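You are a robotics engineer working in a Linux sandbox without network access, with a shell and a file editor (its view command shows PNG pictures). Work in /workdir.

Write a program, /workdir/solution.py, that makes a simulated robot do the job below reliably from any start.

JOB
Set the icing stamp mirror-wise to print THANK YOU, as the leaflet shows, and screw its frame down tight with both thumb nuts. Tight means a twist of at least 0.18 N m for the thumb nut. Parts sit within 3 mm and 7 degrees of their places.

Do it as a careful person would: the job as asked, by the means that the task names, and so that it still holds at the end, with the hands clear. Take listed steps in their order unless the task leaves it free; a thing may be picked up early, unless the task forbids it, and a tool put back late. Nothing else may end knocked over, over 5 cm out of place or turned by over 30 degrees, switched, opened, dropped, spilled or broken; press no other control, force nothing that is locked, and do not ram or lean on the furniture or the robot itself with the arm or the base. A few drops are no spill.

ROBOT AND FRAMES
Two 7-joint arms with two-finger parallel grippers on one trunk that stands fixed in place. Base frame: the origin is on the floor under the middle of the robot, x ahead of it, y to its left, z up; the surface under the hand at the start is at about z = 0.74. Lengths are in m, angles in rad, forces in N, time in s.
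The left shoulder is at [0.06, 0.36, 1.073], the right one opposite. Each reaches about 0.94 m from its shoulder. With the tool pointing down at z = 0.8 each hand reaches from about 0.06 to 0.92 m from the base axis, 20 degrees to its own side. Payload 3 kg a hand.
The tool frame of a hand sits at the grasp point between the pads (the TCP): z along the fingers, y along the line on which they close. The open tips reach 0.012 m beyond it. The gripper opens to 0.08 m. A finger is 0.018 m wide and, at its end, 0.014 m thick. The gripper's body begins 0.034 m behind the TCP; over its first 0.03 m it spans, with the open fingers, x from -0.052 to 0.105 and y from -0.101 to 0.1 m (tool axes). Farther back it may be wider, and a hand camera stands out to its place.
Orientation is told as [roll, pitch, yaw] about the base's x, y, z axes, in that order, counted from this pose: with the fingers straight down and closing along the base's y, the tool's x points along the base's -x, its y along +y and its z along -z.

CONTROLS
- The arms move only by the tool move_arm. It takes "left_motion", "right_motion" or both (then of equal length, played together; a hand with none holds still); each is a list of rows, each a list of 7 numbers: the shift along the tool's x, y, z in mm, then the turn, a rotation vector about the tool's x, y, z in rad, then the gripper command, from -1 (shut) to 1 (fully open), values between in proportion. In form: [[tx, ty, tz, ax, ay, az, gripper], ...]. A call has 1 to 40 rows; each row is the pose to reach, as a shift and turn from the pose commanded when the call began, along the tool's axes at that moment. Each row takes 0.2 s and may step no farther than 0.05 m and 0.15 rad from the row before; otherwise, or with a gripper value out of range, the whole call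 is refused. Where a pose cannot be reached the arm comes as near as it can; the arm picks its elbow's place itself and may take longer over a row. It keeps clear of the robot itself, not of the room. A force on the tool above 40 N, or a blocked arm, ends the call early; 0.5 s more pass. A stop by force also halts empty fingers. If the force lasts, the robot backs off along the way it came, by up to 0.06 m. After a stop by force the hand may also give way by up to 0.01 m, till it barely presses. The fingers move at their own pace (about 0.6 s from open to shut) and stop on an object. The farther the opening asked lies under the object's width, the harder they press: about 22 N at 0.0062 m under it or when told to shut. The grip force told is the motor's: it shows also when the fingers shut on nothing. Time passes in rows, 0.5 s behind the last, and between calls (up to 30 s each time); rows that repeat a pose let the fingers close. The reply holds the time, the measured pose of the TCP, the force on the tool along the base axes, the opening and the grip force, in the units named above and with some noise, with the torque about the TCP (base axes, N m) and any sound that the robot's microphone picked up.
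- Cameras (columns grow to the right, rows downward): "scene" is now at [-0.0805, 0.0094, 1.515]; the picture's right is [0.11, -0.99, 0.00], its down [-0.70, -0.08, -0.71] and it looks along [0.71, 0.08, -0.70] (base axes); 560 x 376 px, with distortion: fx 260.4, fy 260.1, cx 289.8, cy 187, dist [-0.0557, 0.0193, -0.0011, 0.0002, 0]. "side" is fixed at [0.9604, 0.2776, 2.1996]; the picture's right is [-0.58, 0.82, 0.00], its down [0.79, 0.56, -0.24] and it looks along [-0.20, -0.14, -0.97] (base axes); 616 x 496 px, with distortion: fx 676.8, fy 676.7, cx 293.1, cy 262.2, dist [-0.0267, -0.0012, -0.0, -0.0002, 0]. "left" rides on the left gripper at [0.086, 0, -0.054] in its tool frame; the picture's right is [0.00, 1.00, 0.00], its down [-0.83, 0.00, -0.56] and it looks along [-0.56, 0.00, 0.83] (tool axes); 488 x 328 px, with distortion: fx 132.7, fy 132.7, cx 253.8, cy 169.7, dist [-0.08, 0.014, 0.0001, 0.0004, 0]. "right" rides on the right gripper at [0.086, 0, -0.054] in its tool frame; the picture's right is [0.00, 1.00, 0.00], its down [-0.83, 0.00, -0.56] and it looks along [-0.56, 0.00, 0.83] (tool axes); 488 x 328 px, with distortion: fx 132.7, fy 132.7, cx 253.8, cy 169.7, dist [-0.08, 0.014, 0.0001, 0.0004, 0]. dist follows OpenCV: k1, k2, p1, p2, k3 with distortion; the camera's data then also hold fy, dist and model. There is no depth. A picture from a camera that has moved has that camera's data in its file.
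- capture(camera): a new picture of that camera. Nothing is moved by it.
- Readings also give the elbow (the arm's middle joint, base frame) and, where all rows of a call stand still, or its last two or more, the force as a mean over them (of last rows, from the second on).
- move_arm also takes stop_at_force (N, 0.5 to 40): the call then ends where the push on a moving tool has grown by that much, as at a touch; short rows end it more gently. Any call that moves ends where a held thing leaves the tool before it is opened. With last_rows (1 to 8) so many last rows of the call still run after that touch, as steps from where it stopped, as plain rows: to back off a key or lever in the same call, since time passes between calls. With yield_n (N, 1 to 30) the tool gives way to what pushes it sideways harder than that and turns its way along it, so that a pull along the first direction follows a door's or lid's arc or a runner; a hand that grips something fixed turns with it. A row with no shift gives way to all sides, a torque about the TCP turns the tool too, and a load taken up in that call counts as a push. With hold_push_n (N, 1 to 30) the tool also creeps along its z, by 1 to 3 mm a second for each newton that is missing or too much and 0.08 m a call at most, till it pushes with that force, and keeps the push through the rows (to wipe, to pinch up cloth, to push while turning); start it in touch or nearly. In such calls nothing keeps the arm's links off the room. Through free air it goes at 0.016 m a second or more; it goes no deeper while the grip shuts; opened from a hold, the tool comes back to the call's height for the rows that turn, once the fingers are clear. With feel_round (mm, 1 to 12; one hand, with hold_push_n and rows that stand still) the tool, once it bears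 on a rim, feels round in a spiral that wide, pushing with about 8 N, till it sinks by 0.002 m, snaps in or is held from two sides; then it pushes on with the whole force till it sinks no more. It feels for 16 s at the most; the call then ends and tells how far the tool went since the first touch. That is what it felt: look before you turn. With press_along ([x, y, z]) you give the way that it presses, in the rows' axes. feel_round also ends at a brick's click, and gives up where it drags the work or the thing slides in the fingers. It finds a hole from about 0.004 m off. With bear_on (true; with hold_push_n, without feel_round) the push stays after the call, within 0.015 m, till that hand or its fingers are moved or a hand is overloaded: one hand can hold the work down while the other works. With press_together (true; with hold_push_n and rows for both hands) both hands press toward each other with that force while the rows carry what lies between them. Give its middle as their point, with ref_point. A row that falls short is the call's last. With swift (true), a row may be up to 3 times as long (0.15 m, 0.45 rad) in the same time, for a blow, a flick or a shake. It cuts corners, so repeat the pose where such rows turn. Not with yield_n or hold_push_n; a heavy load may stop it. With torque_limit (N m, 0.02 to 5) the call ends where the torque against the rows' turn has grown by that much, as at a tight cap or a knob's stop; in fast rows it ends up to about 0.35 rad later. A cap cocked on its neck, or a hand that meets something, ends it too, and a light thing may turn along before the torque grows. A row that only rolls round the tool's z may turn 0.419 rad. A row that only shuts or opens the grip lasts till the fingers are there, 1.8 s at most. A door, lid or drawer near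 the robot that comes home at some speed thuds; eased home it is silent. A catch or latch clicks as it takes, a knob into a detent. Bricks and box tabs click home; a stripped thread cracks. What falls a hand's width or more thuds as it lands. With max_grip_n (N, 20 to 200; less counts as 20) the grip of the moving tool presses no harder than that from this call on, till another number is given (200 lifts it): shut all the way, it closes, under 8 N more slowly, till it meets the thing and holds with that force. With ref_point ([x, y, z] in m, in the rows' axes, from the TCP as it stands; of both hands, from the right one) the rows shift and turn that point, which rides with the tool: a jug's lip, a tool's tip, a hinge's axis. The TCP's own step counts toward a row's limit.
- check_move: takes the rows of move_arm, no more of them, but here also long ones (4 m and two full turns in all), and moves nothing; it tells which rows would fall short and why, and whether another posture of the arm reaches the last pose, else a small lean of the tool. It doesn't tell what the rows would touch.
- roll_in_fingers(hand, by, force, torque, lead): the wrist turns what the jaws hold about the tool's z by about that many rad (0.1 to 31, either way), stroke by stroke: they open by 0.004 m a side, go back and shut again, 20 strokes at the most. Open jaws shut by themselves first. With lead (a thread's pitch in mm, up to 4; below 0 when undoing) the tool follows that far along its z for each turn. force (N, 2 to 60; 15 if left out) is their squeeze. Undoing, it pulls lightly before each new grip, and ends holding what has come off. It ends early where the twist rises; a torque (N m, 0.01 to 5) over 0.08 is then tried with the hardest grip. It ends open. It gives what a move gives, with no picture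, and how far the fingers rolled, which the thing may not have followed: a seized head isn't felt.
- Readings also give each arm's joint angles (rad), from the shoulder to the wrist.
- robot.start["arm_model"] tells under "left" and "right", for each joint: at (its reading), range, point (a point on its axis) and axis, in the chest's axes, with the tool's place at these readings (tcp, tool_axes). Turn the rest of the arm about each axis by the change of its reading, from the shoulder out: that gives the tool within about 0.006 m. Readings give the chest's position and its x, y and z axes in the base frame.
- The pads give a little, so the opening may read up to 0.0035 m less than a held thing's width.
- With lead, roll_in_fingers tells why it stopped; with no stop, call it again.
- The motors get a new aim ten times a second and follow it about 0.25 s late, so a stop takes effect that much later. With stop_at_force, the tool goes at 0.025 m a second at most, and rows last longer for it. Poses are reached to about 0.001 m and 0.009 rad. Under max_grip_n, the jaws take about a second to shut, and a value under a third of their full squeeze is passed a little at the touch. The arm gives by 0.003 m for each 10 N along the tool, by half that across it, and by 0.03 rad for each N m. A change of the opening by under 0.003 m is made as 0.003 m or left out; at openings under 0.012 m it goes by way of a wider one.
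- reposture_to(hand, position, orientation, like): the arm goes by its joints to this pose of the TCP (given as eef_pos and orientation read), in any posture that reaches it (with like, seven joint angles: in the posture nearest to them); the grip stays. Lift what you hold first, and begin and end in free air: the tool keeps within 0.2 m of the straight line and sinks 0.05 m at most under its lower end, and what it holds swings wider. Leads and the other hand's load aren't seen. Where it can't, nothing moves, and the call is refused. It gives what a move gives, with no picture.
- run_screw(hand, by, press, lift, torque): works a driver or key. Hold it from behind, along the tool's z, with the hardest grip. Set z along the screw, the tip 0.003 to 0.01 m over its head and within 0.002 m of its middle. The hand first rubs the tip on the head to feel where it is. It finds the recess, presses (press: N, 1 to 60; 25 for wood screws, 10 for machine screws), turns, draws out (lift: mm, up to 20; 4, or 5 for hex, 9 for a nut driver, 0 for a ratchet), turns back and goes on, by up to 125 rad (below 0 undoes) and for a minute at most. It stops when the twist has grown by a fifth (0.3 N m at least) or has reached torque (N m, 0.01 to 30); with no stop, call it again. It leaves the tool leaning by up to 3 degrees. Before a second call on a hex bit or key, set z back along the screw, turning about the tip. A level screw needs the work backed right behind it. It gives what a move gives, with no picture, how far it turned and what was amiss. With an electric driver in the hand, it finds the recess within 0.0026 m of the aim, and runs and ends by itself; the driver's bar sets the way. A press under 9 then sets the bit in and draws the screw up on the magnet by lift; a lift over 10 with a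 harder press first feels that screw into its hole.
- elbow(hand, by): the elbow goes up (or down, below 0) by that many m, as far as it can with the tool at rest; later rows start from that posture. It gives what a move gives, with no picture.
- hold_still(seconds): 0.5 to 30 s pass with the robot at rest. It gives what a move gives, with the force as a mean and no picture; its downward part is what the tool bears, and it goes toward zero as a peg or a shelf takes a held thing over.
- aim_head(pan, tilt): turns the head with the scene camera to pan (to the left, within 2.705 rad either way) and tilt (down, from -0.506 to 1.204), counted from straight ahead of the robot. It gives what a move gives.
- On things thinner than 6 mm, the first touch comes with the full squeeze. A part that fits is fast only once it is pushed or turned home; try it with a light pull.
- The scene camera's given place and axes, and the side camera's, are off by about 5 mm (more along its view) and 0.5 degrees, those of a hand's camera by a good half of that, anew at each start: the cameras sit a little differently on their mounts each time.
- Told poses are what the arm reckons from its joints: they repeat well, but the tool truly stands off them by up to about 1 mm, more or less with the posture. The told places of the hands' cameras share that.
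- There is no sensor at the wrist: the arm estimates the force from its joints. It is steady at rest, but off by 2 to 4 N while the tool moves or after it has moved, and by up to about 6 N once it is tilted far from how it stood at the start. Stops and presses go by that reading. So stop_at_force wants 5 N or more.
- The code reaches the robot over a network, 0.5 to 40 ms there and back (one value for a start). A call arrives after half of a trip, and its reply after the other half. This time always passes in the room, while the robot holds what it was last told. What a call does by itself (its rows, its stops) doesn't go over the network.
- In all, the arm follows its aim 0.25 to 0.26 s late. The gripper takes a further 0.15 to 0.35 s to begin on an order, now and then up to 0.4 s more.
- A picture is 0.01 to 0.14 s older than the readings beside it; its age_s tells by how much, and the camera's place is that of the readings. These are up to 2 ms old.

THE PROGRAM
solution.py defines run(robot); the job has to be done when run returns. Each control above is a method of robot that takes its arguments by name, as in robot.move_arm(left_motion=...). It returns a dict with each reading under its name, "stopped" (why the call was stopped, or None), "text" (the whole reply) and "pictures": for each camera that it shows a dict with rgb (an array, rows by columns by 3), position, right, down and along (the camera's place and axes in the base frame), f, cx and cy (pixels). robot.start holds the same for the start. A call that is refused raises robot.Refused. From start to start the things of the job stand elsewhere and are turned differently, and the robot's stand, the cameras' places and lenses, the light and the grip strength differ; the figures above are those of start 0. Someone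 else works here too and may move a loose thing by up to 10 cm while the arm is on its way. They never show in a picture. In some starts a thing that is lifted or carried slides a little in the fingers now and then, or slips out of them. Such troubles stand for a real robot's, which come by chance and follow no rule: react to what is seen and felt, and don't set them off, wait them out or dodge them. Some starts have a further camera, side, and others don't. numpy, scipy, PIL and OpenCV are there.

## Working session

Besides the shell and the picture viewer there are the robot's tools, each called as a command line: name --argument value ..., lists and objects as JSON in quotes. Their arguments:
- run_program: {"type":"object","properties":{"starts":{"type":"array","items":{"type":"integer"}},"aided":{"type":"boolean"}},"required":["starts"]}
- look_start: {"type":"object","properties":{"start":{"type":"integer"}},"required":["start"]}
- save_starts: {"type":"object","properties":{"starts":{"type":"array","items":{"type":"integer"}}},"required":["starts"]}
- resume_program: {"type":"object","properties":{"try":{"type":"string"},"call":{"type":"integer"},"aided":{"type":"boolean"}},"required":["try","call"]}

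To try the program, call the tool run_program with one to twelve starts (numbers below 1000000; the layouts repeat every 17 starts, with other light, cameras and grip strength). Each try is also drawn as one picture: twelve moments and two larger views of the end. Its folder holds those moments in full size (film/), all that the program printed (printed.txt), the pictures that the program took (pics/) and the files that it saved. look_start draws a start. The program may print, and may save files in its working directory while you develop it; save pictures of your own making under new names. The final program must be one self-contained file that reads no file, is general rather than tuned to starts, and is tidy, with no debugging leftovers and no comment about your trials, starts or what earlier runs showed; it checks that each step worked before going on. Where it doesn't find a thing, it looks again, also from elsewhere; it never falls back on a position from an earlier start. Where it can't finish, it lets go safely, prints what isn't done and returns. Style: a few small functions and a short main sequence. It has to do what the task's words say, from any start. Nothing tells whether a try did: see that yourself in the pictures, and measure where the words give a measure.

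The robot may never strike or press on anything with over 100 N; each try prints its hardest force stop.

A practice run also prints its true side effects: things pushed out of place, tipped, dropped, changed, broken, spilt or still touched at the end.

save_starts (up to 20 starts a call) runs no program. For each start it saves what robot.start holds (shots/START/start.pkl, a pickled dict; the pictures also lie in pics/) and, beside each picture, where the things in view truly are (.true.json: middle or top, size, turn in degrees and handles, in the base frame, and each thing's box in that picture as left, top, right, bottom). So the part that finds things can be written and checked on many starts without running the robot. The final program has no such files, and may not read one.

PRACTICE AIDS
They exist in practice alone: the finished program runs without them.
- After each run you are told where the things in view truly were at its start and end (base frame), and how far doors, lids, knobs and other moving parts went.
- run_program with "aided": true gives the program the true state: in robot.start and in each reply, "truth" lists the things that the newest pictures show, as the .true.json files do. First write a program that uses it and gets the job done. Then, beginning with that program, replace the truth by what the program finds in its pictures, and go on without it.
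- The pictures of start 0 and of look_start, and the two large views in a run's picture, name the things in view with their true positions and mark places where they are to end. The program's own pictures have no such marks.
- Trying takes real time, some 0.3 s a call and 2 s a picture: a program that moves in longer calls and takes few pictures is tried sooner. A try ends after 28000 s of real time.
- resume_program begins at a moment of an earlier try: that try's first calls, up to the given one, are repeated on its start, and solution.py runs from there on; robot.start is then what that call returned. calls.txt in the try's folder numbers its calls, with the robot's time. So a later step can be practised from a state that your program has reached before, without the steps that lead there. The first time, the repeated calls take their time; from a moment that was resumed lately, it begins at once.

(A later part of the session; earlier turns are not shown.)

```bash
cd /workdir && ls && cat build.sh && wc -l src/*.py && cat src/a_base.py src/b_shapes.py
```

```text
build.sh
cal0.npy
data.py
dev.py
ex1.py
ex2.py
geo1.py
geo2.py
glyphs.pkl
lib0.py
lib1.py
lint.py
mkres.py
mounts.pkl
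nutlog.py
o1.txt
o2.txt
off.py
p.out
pics
runs
rv.py
shots
show.py
sliplog.py
solution.py
src
src_bak1
src_bak2
src_bak3
start0
t1.py
t10.py
t11.py
t12.py
t13.py
t14.py
t15.py
t2.out
t2.py
t3.py
t4.py
t5.py
t6.py
t7.out
t7.py
t8.py
t9.py
t_mounts.py
tools.py
v
x1.py
x2.py
x3.py
x4.py
x5.py
x6.py
x7.py
x8.py
x_res.py
z_dev.py
#!/bin/sh
# build.sh final | dev [experiment.py]
cd /workdir
if [ "$1" = final ]; then cat src/*.py > solution.py; else cat src/*.py z_dev.py $2 > solution.py; fi
python -c "compile(open('solution.py').read(),'s','exec')" && wc -l solution.py
  115 src/a_base.py
  117 src/b_shapes.py
  309 src/c_see.py
  195 src/d_move.py
  159 src/e_plan.py
  199 src/f_scene.py
  372 src/g_job.py
 1466 total
"""Sets the icing stamp mirror-wise to THANK YOU and screws its frame down."""
import itertools
from collections import namedtuple
from contextlib import suppress
from functools import lru_cache, reduce

import cv2
import numpy as np
from scipy import ndimage
from scipy.spatial.transform import Rotation

MM = 0.001
UP = np.array([0.0, 0.0, 1.0])
DOWN = np.diag([-1.0, 1.0, -1.0])
CORNERS = np.array(list(itertools.product((-1, 1), repeat=3)))


# ---------------------------------------------------------------- geometry

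def rot(vector):
    return Rotation.from_rotvec(vector).as_matrix()


def rotvec(matrix):
    return Rotation.from_matrix(matrix).as_rotvec()


def spin(angle):
    return rot(np.multiply.outer(angle, UP))


def dot(a, b):
    return np.einsum("...k,...k", a, b)


def unit(v):
    return v / np.sqrt(dot(v, v) + 1e-24)[..., None]


def wrap(angle):
    return (angle + np.pi) % (2 * np.pi) - np.pi


def swing(a, b):
    """The smallest turn, as a rotation vector, that takes direction a to b."""
    axis = np.cross(a, b)
    return unit(axis + 1e-11) * np.arctan2(np.linalg.norm(axis), np.dot(a, b))


def pose(position=(0, 0, 0), rotation=np.eye(3)):
    T = np.zeros(np.broadcast_shapes(np.shape(position)[:-1], np.shape(rotation)[:-2]) + (4, 4))
    T[..., :3, :3], T[..., :3, 3], T[..., 3, 3] = rotation, position, 1
    return T


def step(six):
    return pose(six[:3], rot(six[3:]))


def inverse(T):
    return np.linalg.inv(T)


def carry(T, points):
    return np.asarray(points) @ np.swapaxes(T[..., :3, :3], -1, -2) + (T[..., None, :3, 3] if T.ndim > 2 else T[:3, 3])


def moved(T, shift):
    return pose(shift) @ T


def heading(T):
    return np.arctan2(T[1, 0], T[0, 0])


def tilt(T):
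    return np.arccos(np.clip(T[2, 2], -1, 1))


def apart(A, B):
    return np.linalg.norm(A[:3, 3] - B[:3, 3])


Box = namedtuple("Box", "pose half")


def box(x, y, z):
    """A box from its spans along the three axes, in mm."""
    spans = np.array([x, y, z]) * MM
    return Box(pose(spans.mean(1)), np.ptp(spans, axis=1) / 2)


def placed(T, boxes):
    return [Box(T @ b.pose, b.half) for b in boxes]


def corners_of(boxes):
    return np.concatenate([carry(T, CORNERS * half) for T, half in boxes])


def crossing(solid, start, ray, margin):
    """At which multiples of their length rays enter and leave a box."""
    T, half = solid
    start, ray = (start - T[:3, 3]) @ T[:3, :3], ray @ T[:3, :3] + 1e-12
    middle, reach = -start / ray, (half + margin) / abs(ray)
    return reduce(np.maximum, (middle - reach).T).T, reduce(np.minimum, (middle + reach).T).T


def hidden(eye, points, boxes):
    """Which points lie behind one of the boxes, seen from the eye."""
    result = np.zeros(np.broadcast_shapes(eye.shape, points.shape)[:-1], bool)
    for solid in boxes:
        enter, leave = crossing(solid, eye, points - eye, -0.2 * MM)
        result |= (enter < leave) & (enter < 1) & (leave > 0)
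    return result


# ---------------------------------------------------------------- the things' shapes (mm)

TABLE, BOARD_TOP = 0.740, 0.752

# Mixes of red, green and blue in which a part stands out brighter than what is round it.
LIGHT, DARK, PALE = (0, 1, 0), (0, -1, 0), (1, 0, 0)
TEAL, BLUE, YELLOW, STEEL, WOOD = (-0.7, 1, -0.3), (-1, 0, 1), (0.5, 0.5, -1), (1, 0.5, -1), (1, 0, -1)

# Points on a part's edges, each with the normals of the two faces that meet there, and what may hide them.
Edges = namedtuple("Edges", "colour points along first second length blinds")
Shape = namedtuple("Shape", "parts boxes")


def oblong(half_x, half_y, x=0, y=0):
    return np.array([[-1, -1], [1, -1], [1, 1], [-1, 1]]) * [half_x, half_y] + [x, y]


def ring(radius, corners=24):
    angles = np.arange(corners) * 2 * np.pi / corners
    return radius * np.c_[np.cos(angles), np.sin(angles)]


def prism(colour, outlines, low, high, spacing, blinds=(), axes=(0, 1, 2)):
    """The edges of a prism. Its outlines run anticlockwise, those of its holes clockwise."""
    rows = []

    def add(a, b, first, second):
        length = np.linalg.norm(b - a)
        count = max(1, round(length / spacing))
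        for k in range(count):
            rows.append([*(a + (b - a) * (k + 0.5) / count), *(b - a) / length, *first, *second, length / count])

    for outline in outlines:
        corners = np.c_[outline, np.zeros(len(outline))]
        walls = unit(np.cross(np.roll(corners, -1, 0) - corners, UP))
        for a, b, wall, last in zip(corners, np.roll(corners, -1, 0), walls, np.roll(walls, 1, 0)):
            add(a + high * UP, b + high * UP, UP, wall)
            add(a + low * UP, b + low * UP, -UP, wall)
            if np.cross(last, wall)[2] > 0 and high - low > spacing:
                add(a + low * UP, a + high * UP, last, wall)
    rows = np.array(rows)
    points, along, first, second = (rows[:, 3 * k + np.array(axes)] for k in range(4))
    return Edges(colour, points * MM, along, first, second, rows[:, 12] * MM, blinds)


PITCH, ROW, STUD = 23, 22, 94
POCKETS = [oblong(10.5, 13.5, PITCH * i, ROW * j)[::-1] for i in range(-2, 3) for j in (-1, 1)]
WINDOWS = [oblong(56.7, 10.5, 0, ROW * j)[::-1] for j in (-1, 1)]

# The board, the block and the frame have their origin in the middle of their top face.
BOARD = Shape([prism(BLUE, [oblong(300, 165)], -12, 0, 12)], [box((-300, 300), (-165, 165), (-12, 0))])
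BLOCK_BOXES = [box((-111, 111), (-52, 52), (-24, -4)), box((-108, 108), (-49, -35.5), (-4, 0)),
               box((-108, 108), (35.5, 49), (-4, 0)), *(box((x - 3, x + 3), (-3, 3), (-4, 15)) for x in (-STUD, STUD))]
BLOCK = Shape([prism(TEAL, [oblong(108, 49)], -4, 0, 4, BLOCK_BOXES), prism(TEAL, POCKETS, -10, 0, 4, BLOCK_BOXES)],
              BLOCK_BOXES)
LIPS = [box((-55, 55), (y - 1.5, y + 1.5), (-2.5, 12.5)) for y in (-50.5, 50.5)]
FRAME = Shape([prism(PALE, [oblong(108, 52), *WINDOWS], -2.5, 0, 4, LIPS)], LIPS)
PLATE = box((-108, 108), (-52, 52), (-2.5, 0))
BLOCK_TOP, FRAME_TOP = 0.7766, 0.767
FRAME_SEAT = pose(2.9 * MM * UP)

# A nut has its origin in its middle and z along its thread.
THREAD_PITCH = 1.0
NUT_BOXES = [Box(pose(rotation=spin(a)), np.array([12.4, 5.1, 5.5]) * MM) for a in np.arange(4) * np.pi / 4]
NUT = Shape([prism(YELLOW, [ring(13.4)], -5.5, 5.5, 12), prism(PALE, [ring(2.9, 12)[::-1]], -5.5, 5.5, 12)], NUT_BOXES)

# A tile has its origin in the middle of its body, z toward the glyph and y toward the glyph's top.
STROKES = {
    "T": [[(-6, 6.7), (6, 6.7)], [(0, 6.7), (0, -6.7)]],
    "H": [[(-5.5, -6.7), (-5.5, 6.7)], [(5.5, -6.7), (5.5, 6.7)], [(-5.5, 0), (5.5, 0)]],
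    "A": [[(-6.2, -6.7), (0, 6.9), (6.2, -6.7)], [(-4, -2.4), (4, -2.4)], [(0, -2), (0, 5)]],
    "N": [[(-5.5, 6.7), (-5.5, -6.7), (5.5, 6.7), (5.5, -6.7)]],
    "K": [[(5.2, -6.7), (5.2, 6.7)], [(-5.5, 6.9), (5, -1.5)], [(-5.8, -6.8), (2, 0.6)]],
    "Y": [[(-5.8, 6.8), (0, 0), (5.8, 6.8)], [(0, 0), (0, -6.8)]],
    "O": [[(5.5 * np.sin(a), 6.9 * np.cos(a)) for a in np.linspace(0, 2 * np.pi, 13)]],
    "U": [[(-5.3, 6.7), (-5.3, -1), (-4, -4.7), (0, -6.4), (4, -4.7), (5.3, -1), (5.3, 6.7)]],
    "heart": [[(0, -5.7), (6.2, 2.5), (5.6, 5.2), (3.3, 6), (0, 4), (-3.3, 6), (-5.6, 5.2), (-6.2, 2.5), (0, -5.7)]],
}
TILE_SECTION = np.array([[-13, -10], [13, -10], [13, -6], [10, -6], [10, 10], [-10, 10], [-10, -6], [-13, -6]])
TILE_BOXES = [box((-10, 10), (-10, 10), (-10, 10)), box((-10, 10), (-13, 13), (-10, -6)),
              box((-7, 7), (-8, 8), (10, 13.5))]
TILE = Shape([prism(LIGHT, [TILE_SECTION], -10, 10, 2.5, TILE_BOXES, axes=(2, 0, 1))], TILE_BOXES)


def glyph_picture(name):
    """A glyph as it stands on its tile, at 16 pixels a mm, with x down the rows."""
    canvas = np.zeros((288, 288), np.uint8)
    lines = [np.int32(np.round(np.array(line)[:, ::-1] * 16 + 143.5)) for line in STROKES[name]]
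    cv2.polylines(canvas, lines, False, 255, 45)
    return cv2.fillPoly(canvas, lines, 255) if name == "heart" else canvas


def glyph_outlines(name):
    contours, _ = cv2.findContours(glyph_picture(name), cv2.RETR_CCOMP, cv2.CHAIN_APPROX_NONE)
    return [(cv2.approxPolyDP(contour, 4, True)[:, 0, ::-1] - 143.5) / 16 for contour in contours]


def lettered(outlines):
    return Shape([*TILE.parts, prism(DARK, outlines, 10, 13.5, 2, TILE_BOXES[:2])], TILE_BOXES)


SHAPES = {name: lettered(glyph_outlines(name)) for name in STROKES}
SHAPES.update(tile=lettered([oblong(6.5, 7.5)]), cube=TILE, nut=NUT)

# The ways in which a tile rests on a flat top: upright, on a flush side, on a flange and on its glyph.
RESTS = [rot(np.radians(v)) for v in ((0, 0, 0), (0, 90, 0), (101, 0, 0), (180, 0, 0))]

# The glyphs and their seats on the block as the leaflet shows them, from the robot's left: the far row first.
TYPE = [(glyph, pose([PITCH * (k - 2) * MM, ROW * row * MM, 5.4 * MM]))
        for row, glyphs in ((1, "K N A H T"), (-1, "heart U O Y heart")) for k, glyph in enumerate(glyphs.split())]

# What shows of the block under the frame: its wooden base and the glyphs.
LETTERING = [outline + seat[:2, 3] / MM for glyph, seat in TYPE for outline in glyph_outlines(glyph)]
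STAMP = Shape([prism(WOOD, [oblong(111, 52)], -24, -4, 2, placed(FRAME_SEAT, [PLATE, *LIPS])),
               prism(DARK, LETTERING, 15.4, 18.9, 4)], BLOCK_BOXES)
```

```bash
cd /workdir && cat src/c_see.py src/d_move.py
```

```text
# ---------------------------------------------------------------- seeing

def gradient(image):
    return (cv2.Sobel(image, -1, 1, 0) + 1j * cv2.Sobel(image, -1, 0, 1)) / 8


class View:
    """A picture from a hand's camera. The mount holds that camera's measured error."""

    def __init__(self, picture, position, mount, blinds):
        self.rgb = np.asarray(picture["rgb"], np.float32)
        self.told = pose(position, np.array([picture[k] for k in ("right", "down", "along")]).T)
        self.focus = picture["f"], picture.get("fy", picture["f"])
        self.centre = complex(picture["cx"], picture["cy"])
        self.lens = picture.get("dist", np.zeros(5))
        self.mount, self.blinds = mount, blinds

    @property
    def pose(self):
        return self.told @ step(self.mount)

    def project(self, points):
        """Where points appear, as column + 1j * row."""
        T = self.pose
        local = (points - T[:3, 3]) @ T[:3, :3]
        depth = np.maximum(local[..., 2], 1e-3)
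        x, y = local[..., 0] / depth, local[..., 1] / depth
        k1, k2, p1, p2, k3 = self.lens
        r2 = x * x + y * y
        bend = 1 + r2 * (k1 + r2 * (k2 + r2 * k3))
        u = x * bend + 2 * p1 * x * y + p2 * (r2 + 2 * x * x)
        v = y * bend + 2 * p2 * x * y + p1 * (r2 + 2 * y * y)
        return self.focus[0] * u + 1j * self.focus[1] * v + self.centre

    def holds(self, pixels, margin=4):
        rows, columns = self.rgb.shape[:2]
        return (pixels.real > margin) & (pixels.real < columns - margin) & (pixels.imag > margin) & (pixels.imag < 0.78 * rows)

    @lru_cache(maxsize=48)
    def channel(self, colour, blur):
        return cv2.GaussianBlur(self.rgb @ np.float32(colour), (0, 0), blur)

    @lru_cache(maxsize=32)
    def slope(self, colour, blur):
        """Which way a colour grows at each pixel, as a complex number that is about 1 long at an edge."""
        slope = gradient(self.channel(colour, blur))
        return slope / np.hypot(abs(slope), np.float32(2.5 / blur))

    def plan(self, points):
        """The logarithm of the colours seen at a grid of points, and where they are in sight."""
        pixels = self.project(points)
        colours = cv2.remap(self.rgb, np.float32(pixels.real), np.float32(pixels.imag), cv2.INTER_LINEAR)
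        return np.log(colours + 12), self.holds(pixels) & ~hidden(self.pose[:3, 3], points, self.blinds)


def outline(view, edges, T):
    """How a part's edges should look at the pose(s) T: their pixels, their normals toward the
    brighter side, their length in pixels (0 where out of sight) and how sure that side is."""
    eye = (carry(inverse(T), view.pose[None, :3, 3]))
    sight = unit(eye - edges.points)
    first, second = dot(sight, edges.first), dot(sight, edges.second)
    pixels = view.project(carry(T, edges.points))
    tangent = (view.project(carry(T, edges.points + edges.along * MM)) - pixels) / MM
    normal = 1j * tangent / (abs(tangent) + 1e-9)
    across = np.cross(edges.along, sight)
    inward = -np.sign(dot(across, edges.first + edges.second))
    rise_1, rise_2 = T[..., 2, :3] @ edges.first.T, T[..., 2, :3] @ edges.second.T
    crease = np.minimum(first, second) > 0
    shade = np.sign(dot(across, edges.first - edges.second)) * (rise_1 - rise_2)
    side = np.where(crease, shade, inward)
    sure = np.where(crease, np.minimum(abs(shade), 1), 1)
    seen = (np.maximum(first, second) > 0.05) & view.holds(pixels) & ~hidden(eye, edges.points, edges.blinds)
    seen &= ~crease | ((edges.colour == LIGHT) & (np.minimum(first, second) > 0.25))
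    return pixels, normal * np.where(side < 0, -1, 1), abs(tangent) * edges.length * seen, sure


def find_edges(view, shape, T, radius, others):
    """Searches across each edge of a shape for the step in the picture."""
    found = []
    for edges in shape.parts:
        pixels, normal, length, sure = outline(view, edges, T)
        keep = (length > 0) & ~hidden(view.pose[:3, 3], carry(T, edges.points), view.blinds + others)
        offsets = np.arange(-radius - 0.75, radius + 0.8, 0.25)
        probes = pixels[keep, None, None] + normal[keep, None, None] * (offsets[:, None] + 1j * np.arange(-1, 2))
        profile = ndimage.map_coordinates(view.channel(edges.colour, 0.6), [probes.imag, probes.real],
                                          order=1, mode="nearest").mean(-1)
        slope = profile[:, 4:] - profile[:, :-4]
        slope = np.where(sure[keep, None] < 0.4, abs(slope), slope)
        peak = (slope[:, 1:-1] > slope[:, :-2]) & (slope[:, 1:-1] >= slope[:, 2:])
        merit = np.where(peak, slope[:, 1:-1], 0) * np.exp(-(offsets[3:-3] / radius) ** 2)
        best, index = merit.argmax(1), np.arange(len(merit))
        a, b, c = (slope[index, best + k] for k in range(3))
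        shift = offsets[3:-3][best] + 0.125 * np.clip((a - c) / np.minimum(a - 2 * b + c, -1e-6), -1, 1)
        weight = (merit.max(1) > 0) * b * b / (b * b + 25) * np.minimum(length[keep], 3) / 3
        found.append((edges.points[keep], pixels[keep] + shift * normal[keep], normal[keep], weight))
    return [np.concatenate(column) for column in zip(*found)]


def solve(residuals, weights, scale, slack):
    """A robust least-squares step. The slack tells how far each unknown is likely to be off."""
    base = residuals(np.zeros(len(slack)))
    jacobian = np.array([(residuals(0.01 * row) - base) / 0.01 for row in np.diag(slack)]).T
    change = np.zeros(len(slack))
    for _ in range(6):
        weight = weights / (1 + ((base + jacobian @ change) / scale) ** 2)
        change = -np.linalg.solve(jacobian.T @ (jacobian * weight[:, None]) + np.eye(len(slack)),
                                  jacobian.T @ (weight * base))
    return change * slack


FREE = np.array([0.01, 0.01, 0.01, 0.3, 0.3, 0.3])
FLAT = FREE * [1, 1, 0, 0, 0, 1]


def refine(views, shape, T, slack=FREE, others=(), radii=(4, 3, 2, 1.5)):
    """Fits a shape's pose to the edges in the views."""
    for radius in radii:
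        matches = [find_edges(view, shape, T, radius, list(others)) for view in views]

        def residuals(change):
            moved = T @ step(change)
            return np.concatenate([((view.project(carry(moved, points)) - pixels) / normal).real
                                   for view, (points, pixels, normal, _) in zip(views, matches)])

        T = T @ step(solve(residuals, np.concatenate([match[3] for match in matches]), radius / 4, slack))
    return T


def mount_error(views, poses):
    """How a camera truly sits on its hand, from the poses that the block seems to have in its views."""
    relative = [inverse(view.pose) @ T for view, T in zip(views, poses)]
    level = pose([*poses[0][:2, 3], BLOCK_TOP], spin(heading(poses[0])))

    def residuals(change):
        errors = [inverse(level @ step(change[6:])) @ view.told @ step(change[:6]) @ T
                  for view, T in zip(views, relative)]
        return np.concatenate([np.r_[E[:3, 3] / (0.4 * MM), rotvec(E[:3, :3]) / 0.002] for E in errors])

    return solve(residuals, 1, 3, np.r_[[2.5 * MM] * 3, [0.004] * 3, FLAT])[:6]


def plane(x_span, y_span, z, cell):
    x, y = np.meshgrid(np.arange(*x_span, cell), np.arange(*y_span, cell), indexing="ij")
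    return np.stack([x, y, np.full_like(x, z)], -1)


def spot_slab(views, colour, half, z):
    """Roughly where an oblong of a colour lies, with its long side across the robot."""
    cell = 4 * MM
    grid = plane((0.4, 1.0), (-0.56, 0.6), z, cell)
    plans = [view.plan(grid) for view in views]
    seen = sum(sight for _, sight in plans)
    tint = sum((colours @ colour) * sight for colours, sight in plans) / np.maximum(seen, 1)
    tint = np.float32(np.where(seen, tint, np.median(tint[seen > 0])))
    extent = np.hypot(*half) + 0.02
    offsets = plane((-extent, extent), (-extent, extent), 0, cell)
    best = -np.inf, None
    for yaw in np.radians(np.arange(-135, -44, 2.5)):
        outside = (abs(offsets @ spin(yaw))[..., :2] - half).max(-1)
        inner, outer = (outside < 0) & (outside > -0.016), (outside > 0) & (outside < 0.012)
        match = cv2.filter2D(tint, -1, np.float32(inner / inner.sum() - outer / outer.sum()))
        cell_index = np.unravel_index(match.argmax(), match.shape)
        if match[cell_index] > best[0]:
            best = match[cell_index], pose(grid[cell_index], spin(yaw))
    return best[1]


def agreement(views, shape, poses, shifts=np.zeros((1, 3)), blur=0.7):
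    """How well the edges in the views bear out each pose at each shift, from about 0 to 1."""
    def flat(pixels):
        return np.int32(np.round(pixels.imag) * slope.shape[1] + np.round(pixels.real))

    score, total = 0, 1e-9
    for view, edges in itertools.product(views, shape.parts):
        pixels, normal, length, sure = outline(view, edges, poses)
        centre = poses[0, :3, 3]
        moves = view.project(centre + shifts) - view.project(centre)
        slope = view.slope(edges.colour, blur)
        row, column = np.nonzero(length)
        spots, index = np.unique(np.round(pixels[row, column]), return_inverse=True)
        field = slope.take(flat(spots)[:, None] + flat(moves), mode="clip")
        for power, share in ((1, 0.6 * sure), (2, 1 - 0.6 * sure)):
            weights = (length * share)[row, column] * normal[row, column] ** power
            for part in (np.real, np.imag):
                template = np.bincount(row * len(spots) + index, part(weights), len(poses) * len(spots))
                score = score + np.float32(template).reshape(len(poses), -1) @ part(field ** power).copy()
        total = total + length.sum(1, keepdims=True)
    return score / total


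def directions(count):
    """Directions spread evenly over the sphere, from straight up to straight down."""
    z, angle = np.linspace(1, -1, count), np.arange(count) * np.pi * (3 - 5 ** 0.5)
    return np.c_[np.sqrt(1 - z * z) * np.cos(angle), np.sqrt(1 - z * z) * np.sin(angle), z]


TILE_TURNS = np.array([rot(swing(UP, d)) @ spin(a) for d in directions(170) for a in np.arange(12) * np.pi / 12])
NUT_TURNS = np.array([rot(swing(UP, d)) for d in directions(300)[:165]])
CUBE_TURNS = [pose(rotation=rot(swing(UP, d)) @ spin(a)) for d in (*np.eye(3), *-np.eye(3)) for a in (0, np.pi / 2)]
NEAR = np.array(list(itertools.product(range(-8, 9, 2), range(-8, 9, 2), range(-9, 10, 3)))) * MM
WIDE = np.array(list(itertools.product(range(-21, 22, 3), range(-21, 22, 3), range(-8, 9, 4)))) * MM


def guesses(views, kind, turns, centre, shifts):
    """A thing's best place near a point for each of some attitudes, with its score, the best first."""
    scores = agreement(views, SHAPES[kind], pose(centre, turns), shifts, blur=1.6)
    return [(scores[k].max(), kind, pose(centre + shifts[scores[k].argmax()], turns[k]))
            for k in np.argsort(-scores.max(1))[:8]]


def best_fit(views, options, count, others):
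    """Fits the most promising of some guesses and gives the best of them as merit, kind and pose."""
    fits = [(kind, refine(views, SHAPES[kind], T, others=others, radii=(3, 2, 1.5)))
            for _, kind, T in sorted(options, key=lambda option: -option[0])[:count]]
    return max(((merit(views, kind, T), kind, T) for kind, T in fits), key=lambda fit: fit[0])


def busy_spots(views):
    """Where the views show edges of several directions close together, as small things have them."""
    grid = plane((0.46, 0.96), (-0.56, 0.6), BOARD_TOP + 8 * MM, 1.5 * MM)
    total, weights = 0, 1e-9
    for view in views:
        colours, sight = view.plan(grid)
        slope = gradient(cv2.GaussianBlur(colours[..., 0], (0, 0), 0.8))
        square = slope ** 2 / (abs(slope) ** 2 + 0.06 ** 2)
        edges, real, imaginary = (cv2.GaussianBlur(part.copy(), (0, 0), 6) for part in (abs(square), square.real, square.imag))
        ray = view.pose[:3, 3] - grid
        weight = cv2.erode(np.uint8(sight), np.ones((21, 21))) * np.maximum(unit(ray)[..., 2] - 0.55, 0) ** 2
        total, weights = total + weight * np.sqrt(abs(edges - np.hypot(real, imaginary))), weights + weight
    busy = total / weights * (weights > 0.03)
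    peaks = (busy == ndimage.maximum_filter(busy, 15)) & (busy > 0.5)
    return grid[peaks][np.argsort(-busy[peaks])]


def best_views(views, point, count):
    """The views that show a point from nearest by."""
    def distance(view):
        eye = view.pose[:3, 3]
        clear = view.holds(view.project(point), 25) and not hidden(eye, point + CORNERS * 0.015, view.blinds).any()
        return np.linalg.norm(eye - point) + (not clear)
    return [view for view in sorted(views, key=distance)[:count] if distance(view) < 1]


def ink_mismatch(views, T):
    """How far the colours in the views speak against a tile's letter being on the face that T says."""
    face = plane((-7 * MM, 8 * MM), (-7 * MM, 8 * MM), 0, 2 * MM)
    plain = np.concatenate([carry(turn, face + 10 * MM * UP) for turn in CUBE_TURNS[::2] if turn[2, 2] < 0.5])
    inked = face * [0.8, 0.9, 0] + 12.3 * MM * UP
    tints = []
    for points in (plain, inked):
        tints.append([])
        for view in views:
            colours, sight = view.plan(carry(T, points))
            sight &= ~hidden(view.pose[:3, 3], carry(T, points), placed(T, TILE_BOXES[:2]))
            tints[-1].extend((colours[..., 0] - colours[..., 2])[sight])
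    stray, ink = (np.clip(abs(np.array(tint) - np.median(tints[0] or [0])) / 0.2 - 0.6, 0, 1) for tint in tints)
    return (stray.sum() + np.maximum(0, 0.45 * len(ink) - ink.sum()) * 3) / max(len(stray) + len(ink), 1)


GLYPH_GRID = plane((-8.75 * MM, 9 * MM), (-8.75 * MM, 9 * MM), 12.5 * MM, 0.5 * MM)
GLYPHS = {name: cv2.GaussianBlur(cv2.resize(glyph_picture(name), (36, 36), interpolation=cv2.INTER_AREA) / 255, (0, 0), 1)
          for name in STROKES}


def likeness(views, glyph, T):
    """How much a tile's face looks like a glyph, in shade and in tint, in the view that faces it best."""
    view = max(views, key=lambda view: unit(view.pose[:3, 3] - T[:3, 3]) @ T[:3, 2])
    red, green, blue = view.plan(carry(T, GLYPH_GRID))[0].reshape(-1, 3).T
    tint = red - blue if glyph == "heart" else blue - red
    return np.mean([np.corrcoef(ink + 1e-6 * np.arange(len(ink)), GLYPHS[glyph].ravel())[0, 1] for ink in (-green, tint)])


def yellowness(views, T):
    """How yellow the views are where a nut would be, from 0 to 1."""
    body = carry(T, np.c_[ring(9 * MM, 12), np.zeros(12)])[None]
    return np.clip(2 * np.median([view.plan(body)[0] @ YELLOW for view in views]) - 0.8, 0, 1)


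def merit(views, kind, T):
    fit = agreement(views, SHAPES[kind], T[None]).item()
    if kind == "cube":
        return fit
    if kind == "nut":
        return fit * yellowness(views, T)
    return fit - ink_mismatch(views, T) + (1.5 * (likeness(views, kind, T) - 0.65) if kind in GLYPHS else 0)


def best_glyph(views, turns, centre, shifts, others):
    options = [guess for glyph in GLYPHS for guess in guesses(views, glyph, turns, centre, shifts)[:3]]
    return best_fit(views, options, 12, others)


def recognise(views, centre, shifts, others=()):
    """The nut or tile near a point. A tile whose glyph does not face up is of the kind "tile"."""
    nut = best_fit(views, guesses(views, "nut", NUT_TURNS, centre, shifts), 3, others)
    if nut[0] > 0.55:
        return nut
    turns = spin(np.arange(36) * np.pi / 18)
    standing = best_glyph(views, turns, centre, shifts, others)
    if standing[0] > 0.85:
        return standing
    cube = best_fit(views, guesses(views, "cube", TILE_TURNS, centre, shifts), 6, others)[2]
    loose = best_fit(views, [(0, "tile", cube @ turn) for turn in CUBE_TURNS], len(CUBE_TURNS), others)
    fits = [best_fit(views, guesses(views, "tile", turns @ rest, centre, shifts), 2, others) for rest in RESTS[1:]]
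    if 0.2 < tilt(loose[2]) < 1.1:
        fits.append(best_glyph(views, loose[2][:3, :3] @ turns[::9], centre, shifts, others))
    return max([nut, loose, standing, *fits], key=lambda fit: fit[0])


# ---------------------------------------------------------------- moving

CRUISE = 0.835  # With the grasp point this high, a hand and its load clear everything on the table.

# A shut hand in its tool frame.
FINGER = [box((-9.5, 9.5), (0, 14.5), (-8, 12.3)), box((-9.5, 9.5), (0, 27), (-40, -8))]
FINGERS = FINGER + placed(pose(rotation=spin(np.pi)), FINGER)
PALM = [box((-35, 35), (-102, 102), (-70, -34)), box((-54, -35), (-60, 60), (-80, -44))]
CAMERA = [box((35, 106), (-40, 40), (-85, -49))]
HAND_CORNERS = corners_of(FINGERS + PALM + CAMERA)

Posture = namedtuple("Posture", "wrist roll bend")


class Trouble(Exception):
    """A step did not work out."""


class Failure(Exception):
    """A step did not work out, however often it was tried."""


def tool(position, yaw=0.0, lean=(0, 0, 0)):
    return pose(position, rot(lean) @ spin(yaw) @ DOWN)


def lean_and_yaw(T):
    lean = swing(-UP, T[:3, 2])
    return lean, heading(rot(-lean) @ T[:3, :3] @ DOWN)


def raised(T, height=CRUISE):
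    """Tool poses, lifted to where the whole hand is clear of the things on the table."""
    lowest = carry(T, HAND_CORNERS)[..., 2].min(-1)
    lift = np.maximum(np.maximum(height - T[..., 2, 3], 0.806 - lowest), 0)
    return moved(T, np.multiply.outer(lift, UP))


class Arm:
    """One arm with its gripper and camera."""

    def __init__(self, robot, name):
        self.robot, self.name, self.side = robot, name, 1 if name == "left" else -1
        self.readings = robot.start
        self.shoulder = np.add(robot.start["chest position"], robot.start["arm_model"][name]["point"][1])
        self.eye = carry(inverse(self.at), robot.start["pictures"][name]["position"])
        self.home = tool([0.5, 0.4 * self.side, 1.15])
        self.bound = 0.4  # How far to its own side the wrist should go.
        self.aim, self.opening, self.mount = self.at, 0.08, np.zeros(6)

    def read(self, what):
        return self.readings[f"{self.name}_{what}"]

    @property
    def at(self):
        return pose(self.read("eef_pos"), Rotation.from_euler("xyz", self.read("orientation")).as_matrix() @ DOWN)

    @property
    def hand(self):
        """The fingers and the palm as they stand."""
        fingers = [Box(moved(T, [0, np.sign(T[1, 3]) * self.read("width") / 2, 0]), half) for T, half in FINGERS]
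        return placed(self.at, fingers + PALM)

    def posture(self, T):
        """The wrist's centre, the last joint's angle and the wrist's bend at tool poses, with the elbow up."""
        x, z = T[..., :3, 0], T[..., :3, 2]
        flange = T[..., :3, 3] - 0.207 * z
        forearm = flange - self.shoulder
        for _ in range(3):
            offset = unit(forearm - z * dot(forearm, z)[..., None])
            line = flange - 0.088 * offset - self.shoulder
            length = np.linalg.norm(line, axis=-1, keepdims=True)
            along, under = line / length, unit(line * line[..., 2:] / length ** 2 - UP)
            dip = 0.21 + np.arccos(np.minimum((length ** 2 + 0.0476) / (0.786 * length), 1))
            forearm = along * np.cos(dip) + under * np.sin(dip)
        roll = self.side * np.arctan2(dot(z, np.cross(offset, x)), -dot(offset, x))
        bend = dot(z, under * np.cos(dip) - along * np.sin(dip))
        return Posture(self.shoulder + line, wrap(roll + np.pi / 4) - np.pi / 4, bend)

    def overreach(self, wrist):
        return np.maximum(np.linalg.norm(wrist - self.shoulder, axis=-1) - 0.715, 0)

    def strain(self, T):
        """How far, in about mm, tool poses lie beyond what the arm can do, or near the wall or a flip of the wrist."""
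        wrist, roll, bend = self.posture(T)
        excesses = [self.overreach(wrist) / MM, (0.865 - wrist[..., 2]) / MM, 30 * (self.side * wrist[..., 1] - self.bound),
                    100 * (abs(roll + np.pi / 4) - 2.74 + 0.3 * np.hypot(T[..., 0, 2], T[..., 1, 2])), 20 * (0.15 - bend)]
        return np.maximum(excesses, 0).sum(0)

    def path(self, T):
        """Even steps to a pose, turning the way that the last joint allows."""
        (lean, yaw), (end_lean, end_yaw) = lean_and_yaw(self.aim), lean_and_yaw(T)
        joint = self.read("joint angles")[6]
        roll = self.side * (self.posture(T).roll - joint - wrap(self.posture(self.aim).roll - joint))
        turn, shift = roll + wrap(end_yaw - yaw - roll), T[:3, 3] - self.aim[:3, 3]
        count = 1 + int(max(np.linalg.norm(shift) / 0.035, np.hypot(np.linalg.norm(end_lean - lean), turn) / 0.125))
        share = np.arange(1, count + 1)[:, None] / count
        return tool(self.aim[:3, 3] + share * shift, yaw + share[:, 0] * turn, lean + share * (end_lean - lean))

    def play(self, poses, **options):
        """Moves through poses and tells whether it got to the last."""
        for first in range(0, len(poses), 22):
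            steps = inverse(self.aim) @ poses[first:first + 22]
            rows = np.c_[steps[:, :3, 3] / MM, rotvec(steps[:, :3, :3]), np.full(len(steps), self.opening / 0.04 - 1)]
            self.readings = self.robot.move_arm(**{f"{self.name}_motion": rows.tolist()}, **options)
            self.aim = self.aim @ steps[-1]
            if self.readings["stopped"] or apart(self.aim, self.at) > 0.008:
                self.aim = self.at
                return False
        return True

    def go(self, T, **options):
        return self.play(self.path(T), **options)

    def grip(self, opening):
        self.opening = opening
        self.play(self.aim[None])

    def roll(self, by, **options):
        """Turns a nut with the fingers and tells whether it came to a stop."""
        self.readings = self.robot.roll_in_fingers(hand=self.name, by=by, lead=np.sign(by) * THREAD_PITCH, **options)
        self.aim, self.opening = self.at, self.read("width") if self.read("width") > 0.03 else 0
        return bool(self.readings["stopped"])

    def rise(self):
        if self.aim[2, 3] < CRUISE - 0.015 and not self.go(raised(self.aim)) and self.readings["stopped"]:
            raise Trouble(f"the {self.name} hand was stopped as it rose: {self.readings['stopped']}")

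    def mind_elbow(self):
        """Raises an elbow that has drifted to one side, where it would come near the walls."""
        across = unit(np.cross(UP, self.posture(self.at).wrist - self.shoulder))
        if abs(across @ (self.read("elbow") - self.shoulder)) > 0.025:
            self.readings = self.robot.elbow(hand=self.name, by=0.3)

    def untangle(self):
        """Goes up and then, by the joints, back to the posture that the arm had at first."""
        self.go(raised(self.aim, 0.95))
        position, orientation, like = (self.robot.start[f"{self.name}_{what}"] for what in ("eef_pos", "orientation", "joint angles"))
        with suppress(self.robot.Refused):
            self.readings = self.robot.reposture_to(hand=self.name, position=position, orientation=orientation, like=like)
        self.aim = self.at

    def travel(self, T):
        """Rises, goes across to a pose in free air and comes to rest there."""
        self.rise()
        if abs(self.read("joint angles")[4]) > 2:
            self.untangle()
        poses = raised(self.path(T), 0)
        wrists = self.posture(poses).wrist
        poses[:-1, :3, 3] += (unit((self.shoulder - poses[:, :3, 3]) * [1, 1, 0]) * self.overreach(wrists)[:, None])[:-1]
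        rows = 6 if self.side * wrists[-1, 1] > self.bound - 0.08 else 12
        for leg in np.array_split(np.concatenate([poses, poses[[-1, -1]]]), 1 + len(poses) // rows):
            self.mind_elbow()
            if not self.play(leg):
                reason = self.readings["stopped"]
                if not reason:
                    self.untangle()
                raise Trouble(f"the {self.name} hand did not get to its place: {reason or 'a joint was at its end'}")
        if apart(self.aim, self.at) > 2 * MM:
            self.settle(poses[-1], 2 * MM)

    def settle(self, T, tolerance=0.35 * MM):
        """Goes the short way to a pose and makes up for the arm's small misses."""
        self.go(T)
        for _ in range(3):
            if apart(T, self.at) > tolerance:
                self.aim = self.at
                self.go(T)

    def park(self):
        if apart(self.aim, self.home) > 0.02:
            self.travel(self.home)

    def look(self):
        picture = self.robot.capture(camera=self.name)["pictures"][self.name]
        return View(picture, carry(self.at, self.eye), self.mount, self.hand)

    def look_at(self, point, yaw, beyond, height):
        """A view from about the pose that has the grasp point a little beyond a point."""
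        turn, ease = (grid.ravel() for grid in np.meshgrid(np.arange(-2, 3) * 0.25, np.arange(20)))
        spots = [*point[:2], height] + beyond * spin(yaw + turn)[:, :, 0]
        outward = unit((spots - self.shoulder) * [1, 1, 0]) * ease[:, None]
        poses = raised(tool(spots - 0.004 * outward, yaw + turn, 0.03 * np.cross(outward, UP)), 0)
        self.opening = 0.08
        self.travel(poses[np.argmin(10 * self.strain(poses) + ease + 20 * abs(turn))])
        return self.look()

    def look_round(self, point, stations, height):
        """Views of a point from several sides, each given by its turn from the arm's direction and the way beyond."""
        radial = np.arctan2(*(point - self.shoulder)[1::-1])
        nearer = self.read("joint angles")[6] > -1.5
        return [self.look_at(point, radial - self.side * turn, beyond, height)
                for turn, beyond in (stations if nearer else stations[::-1])]
```

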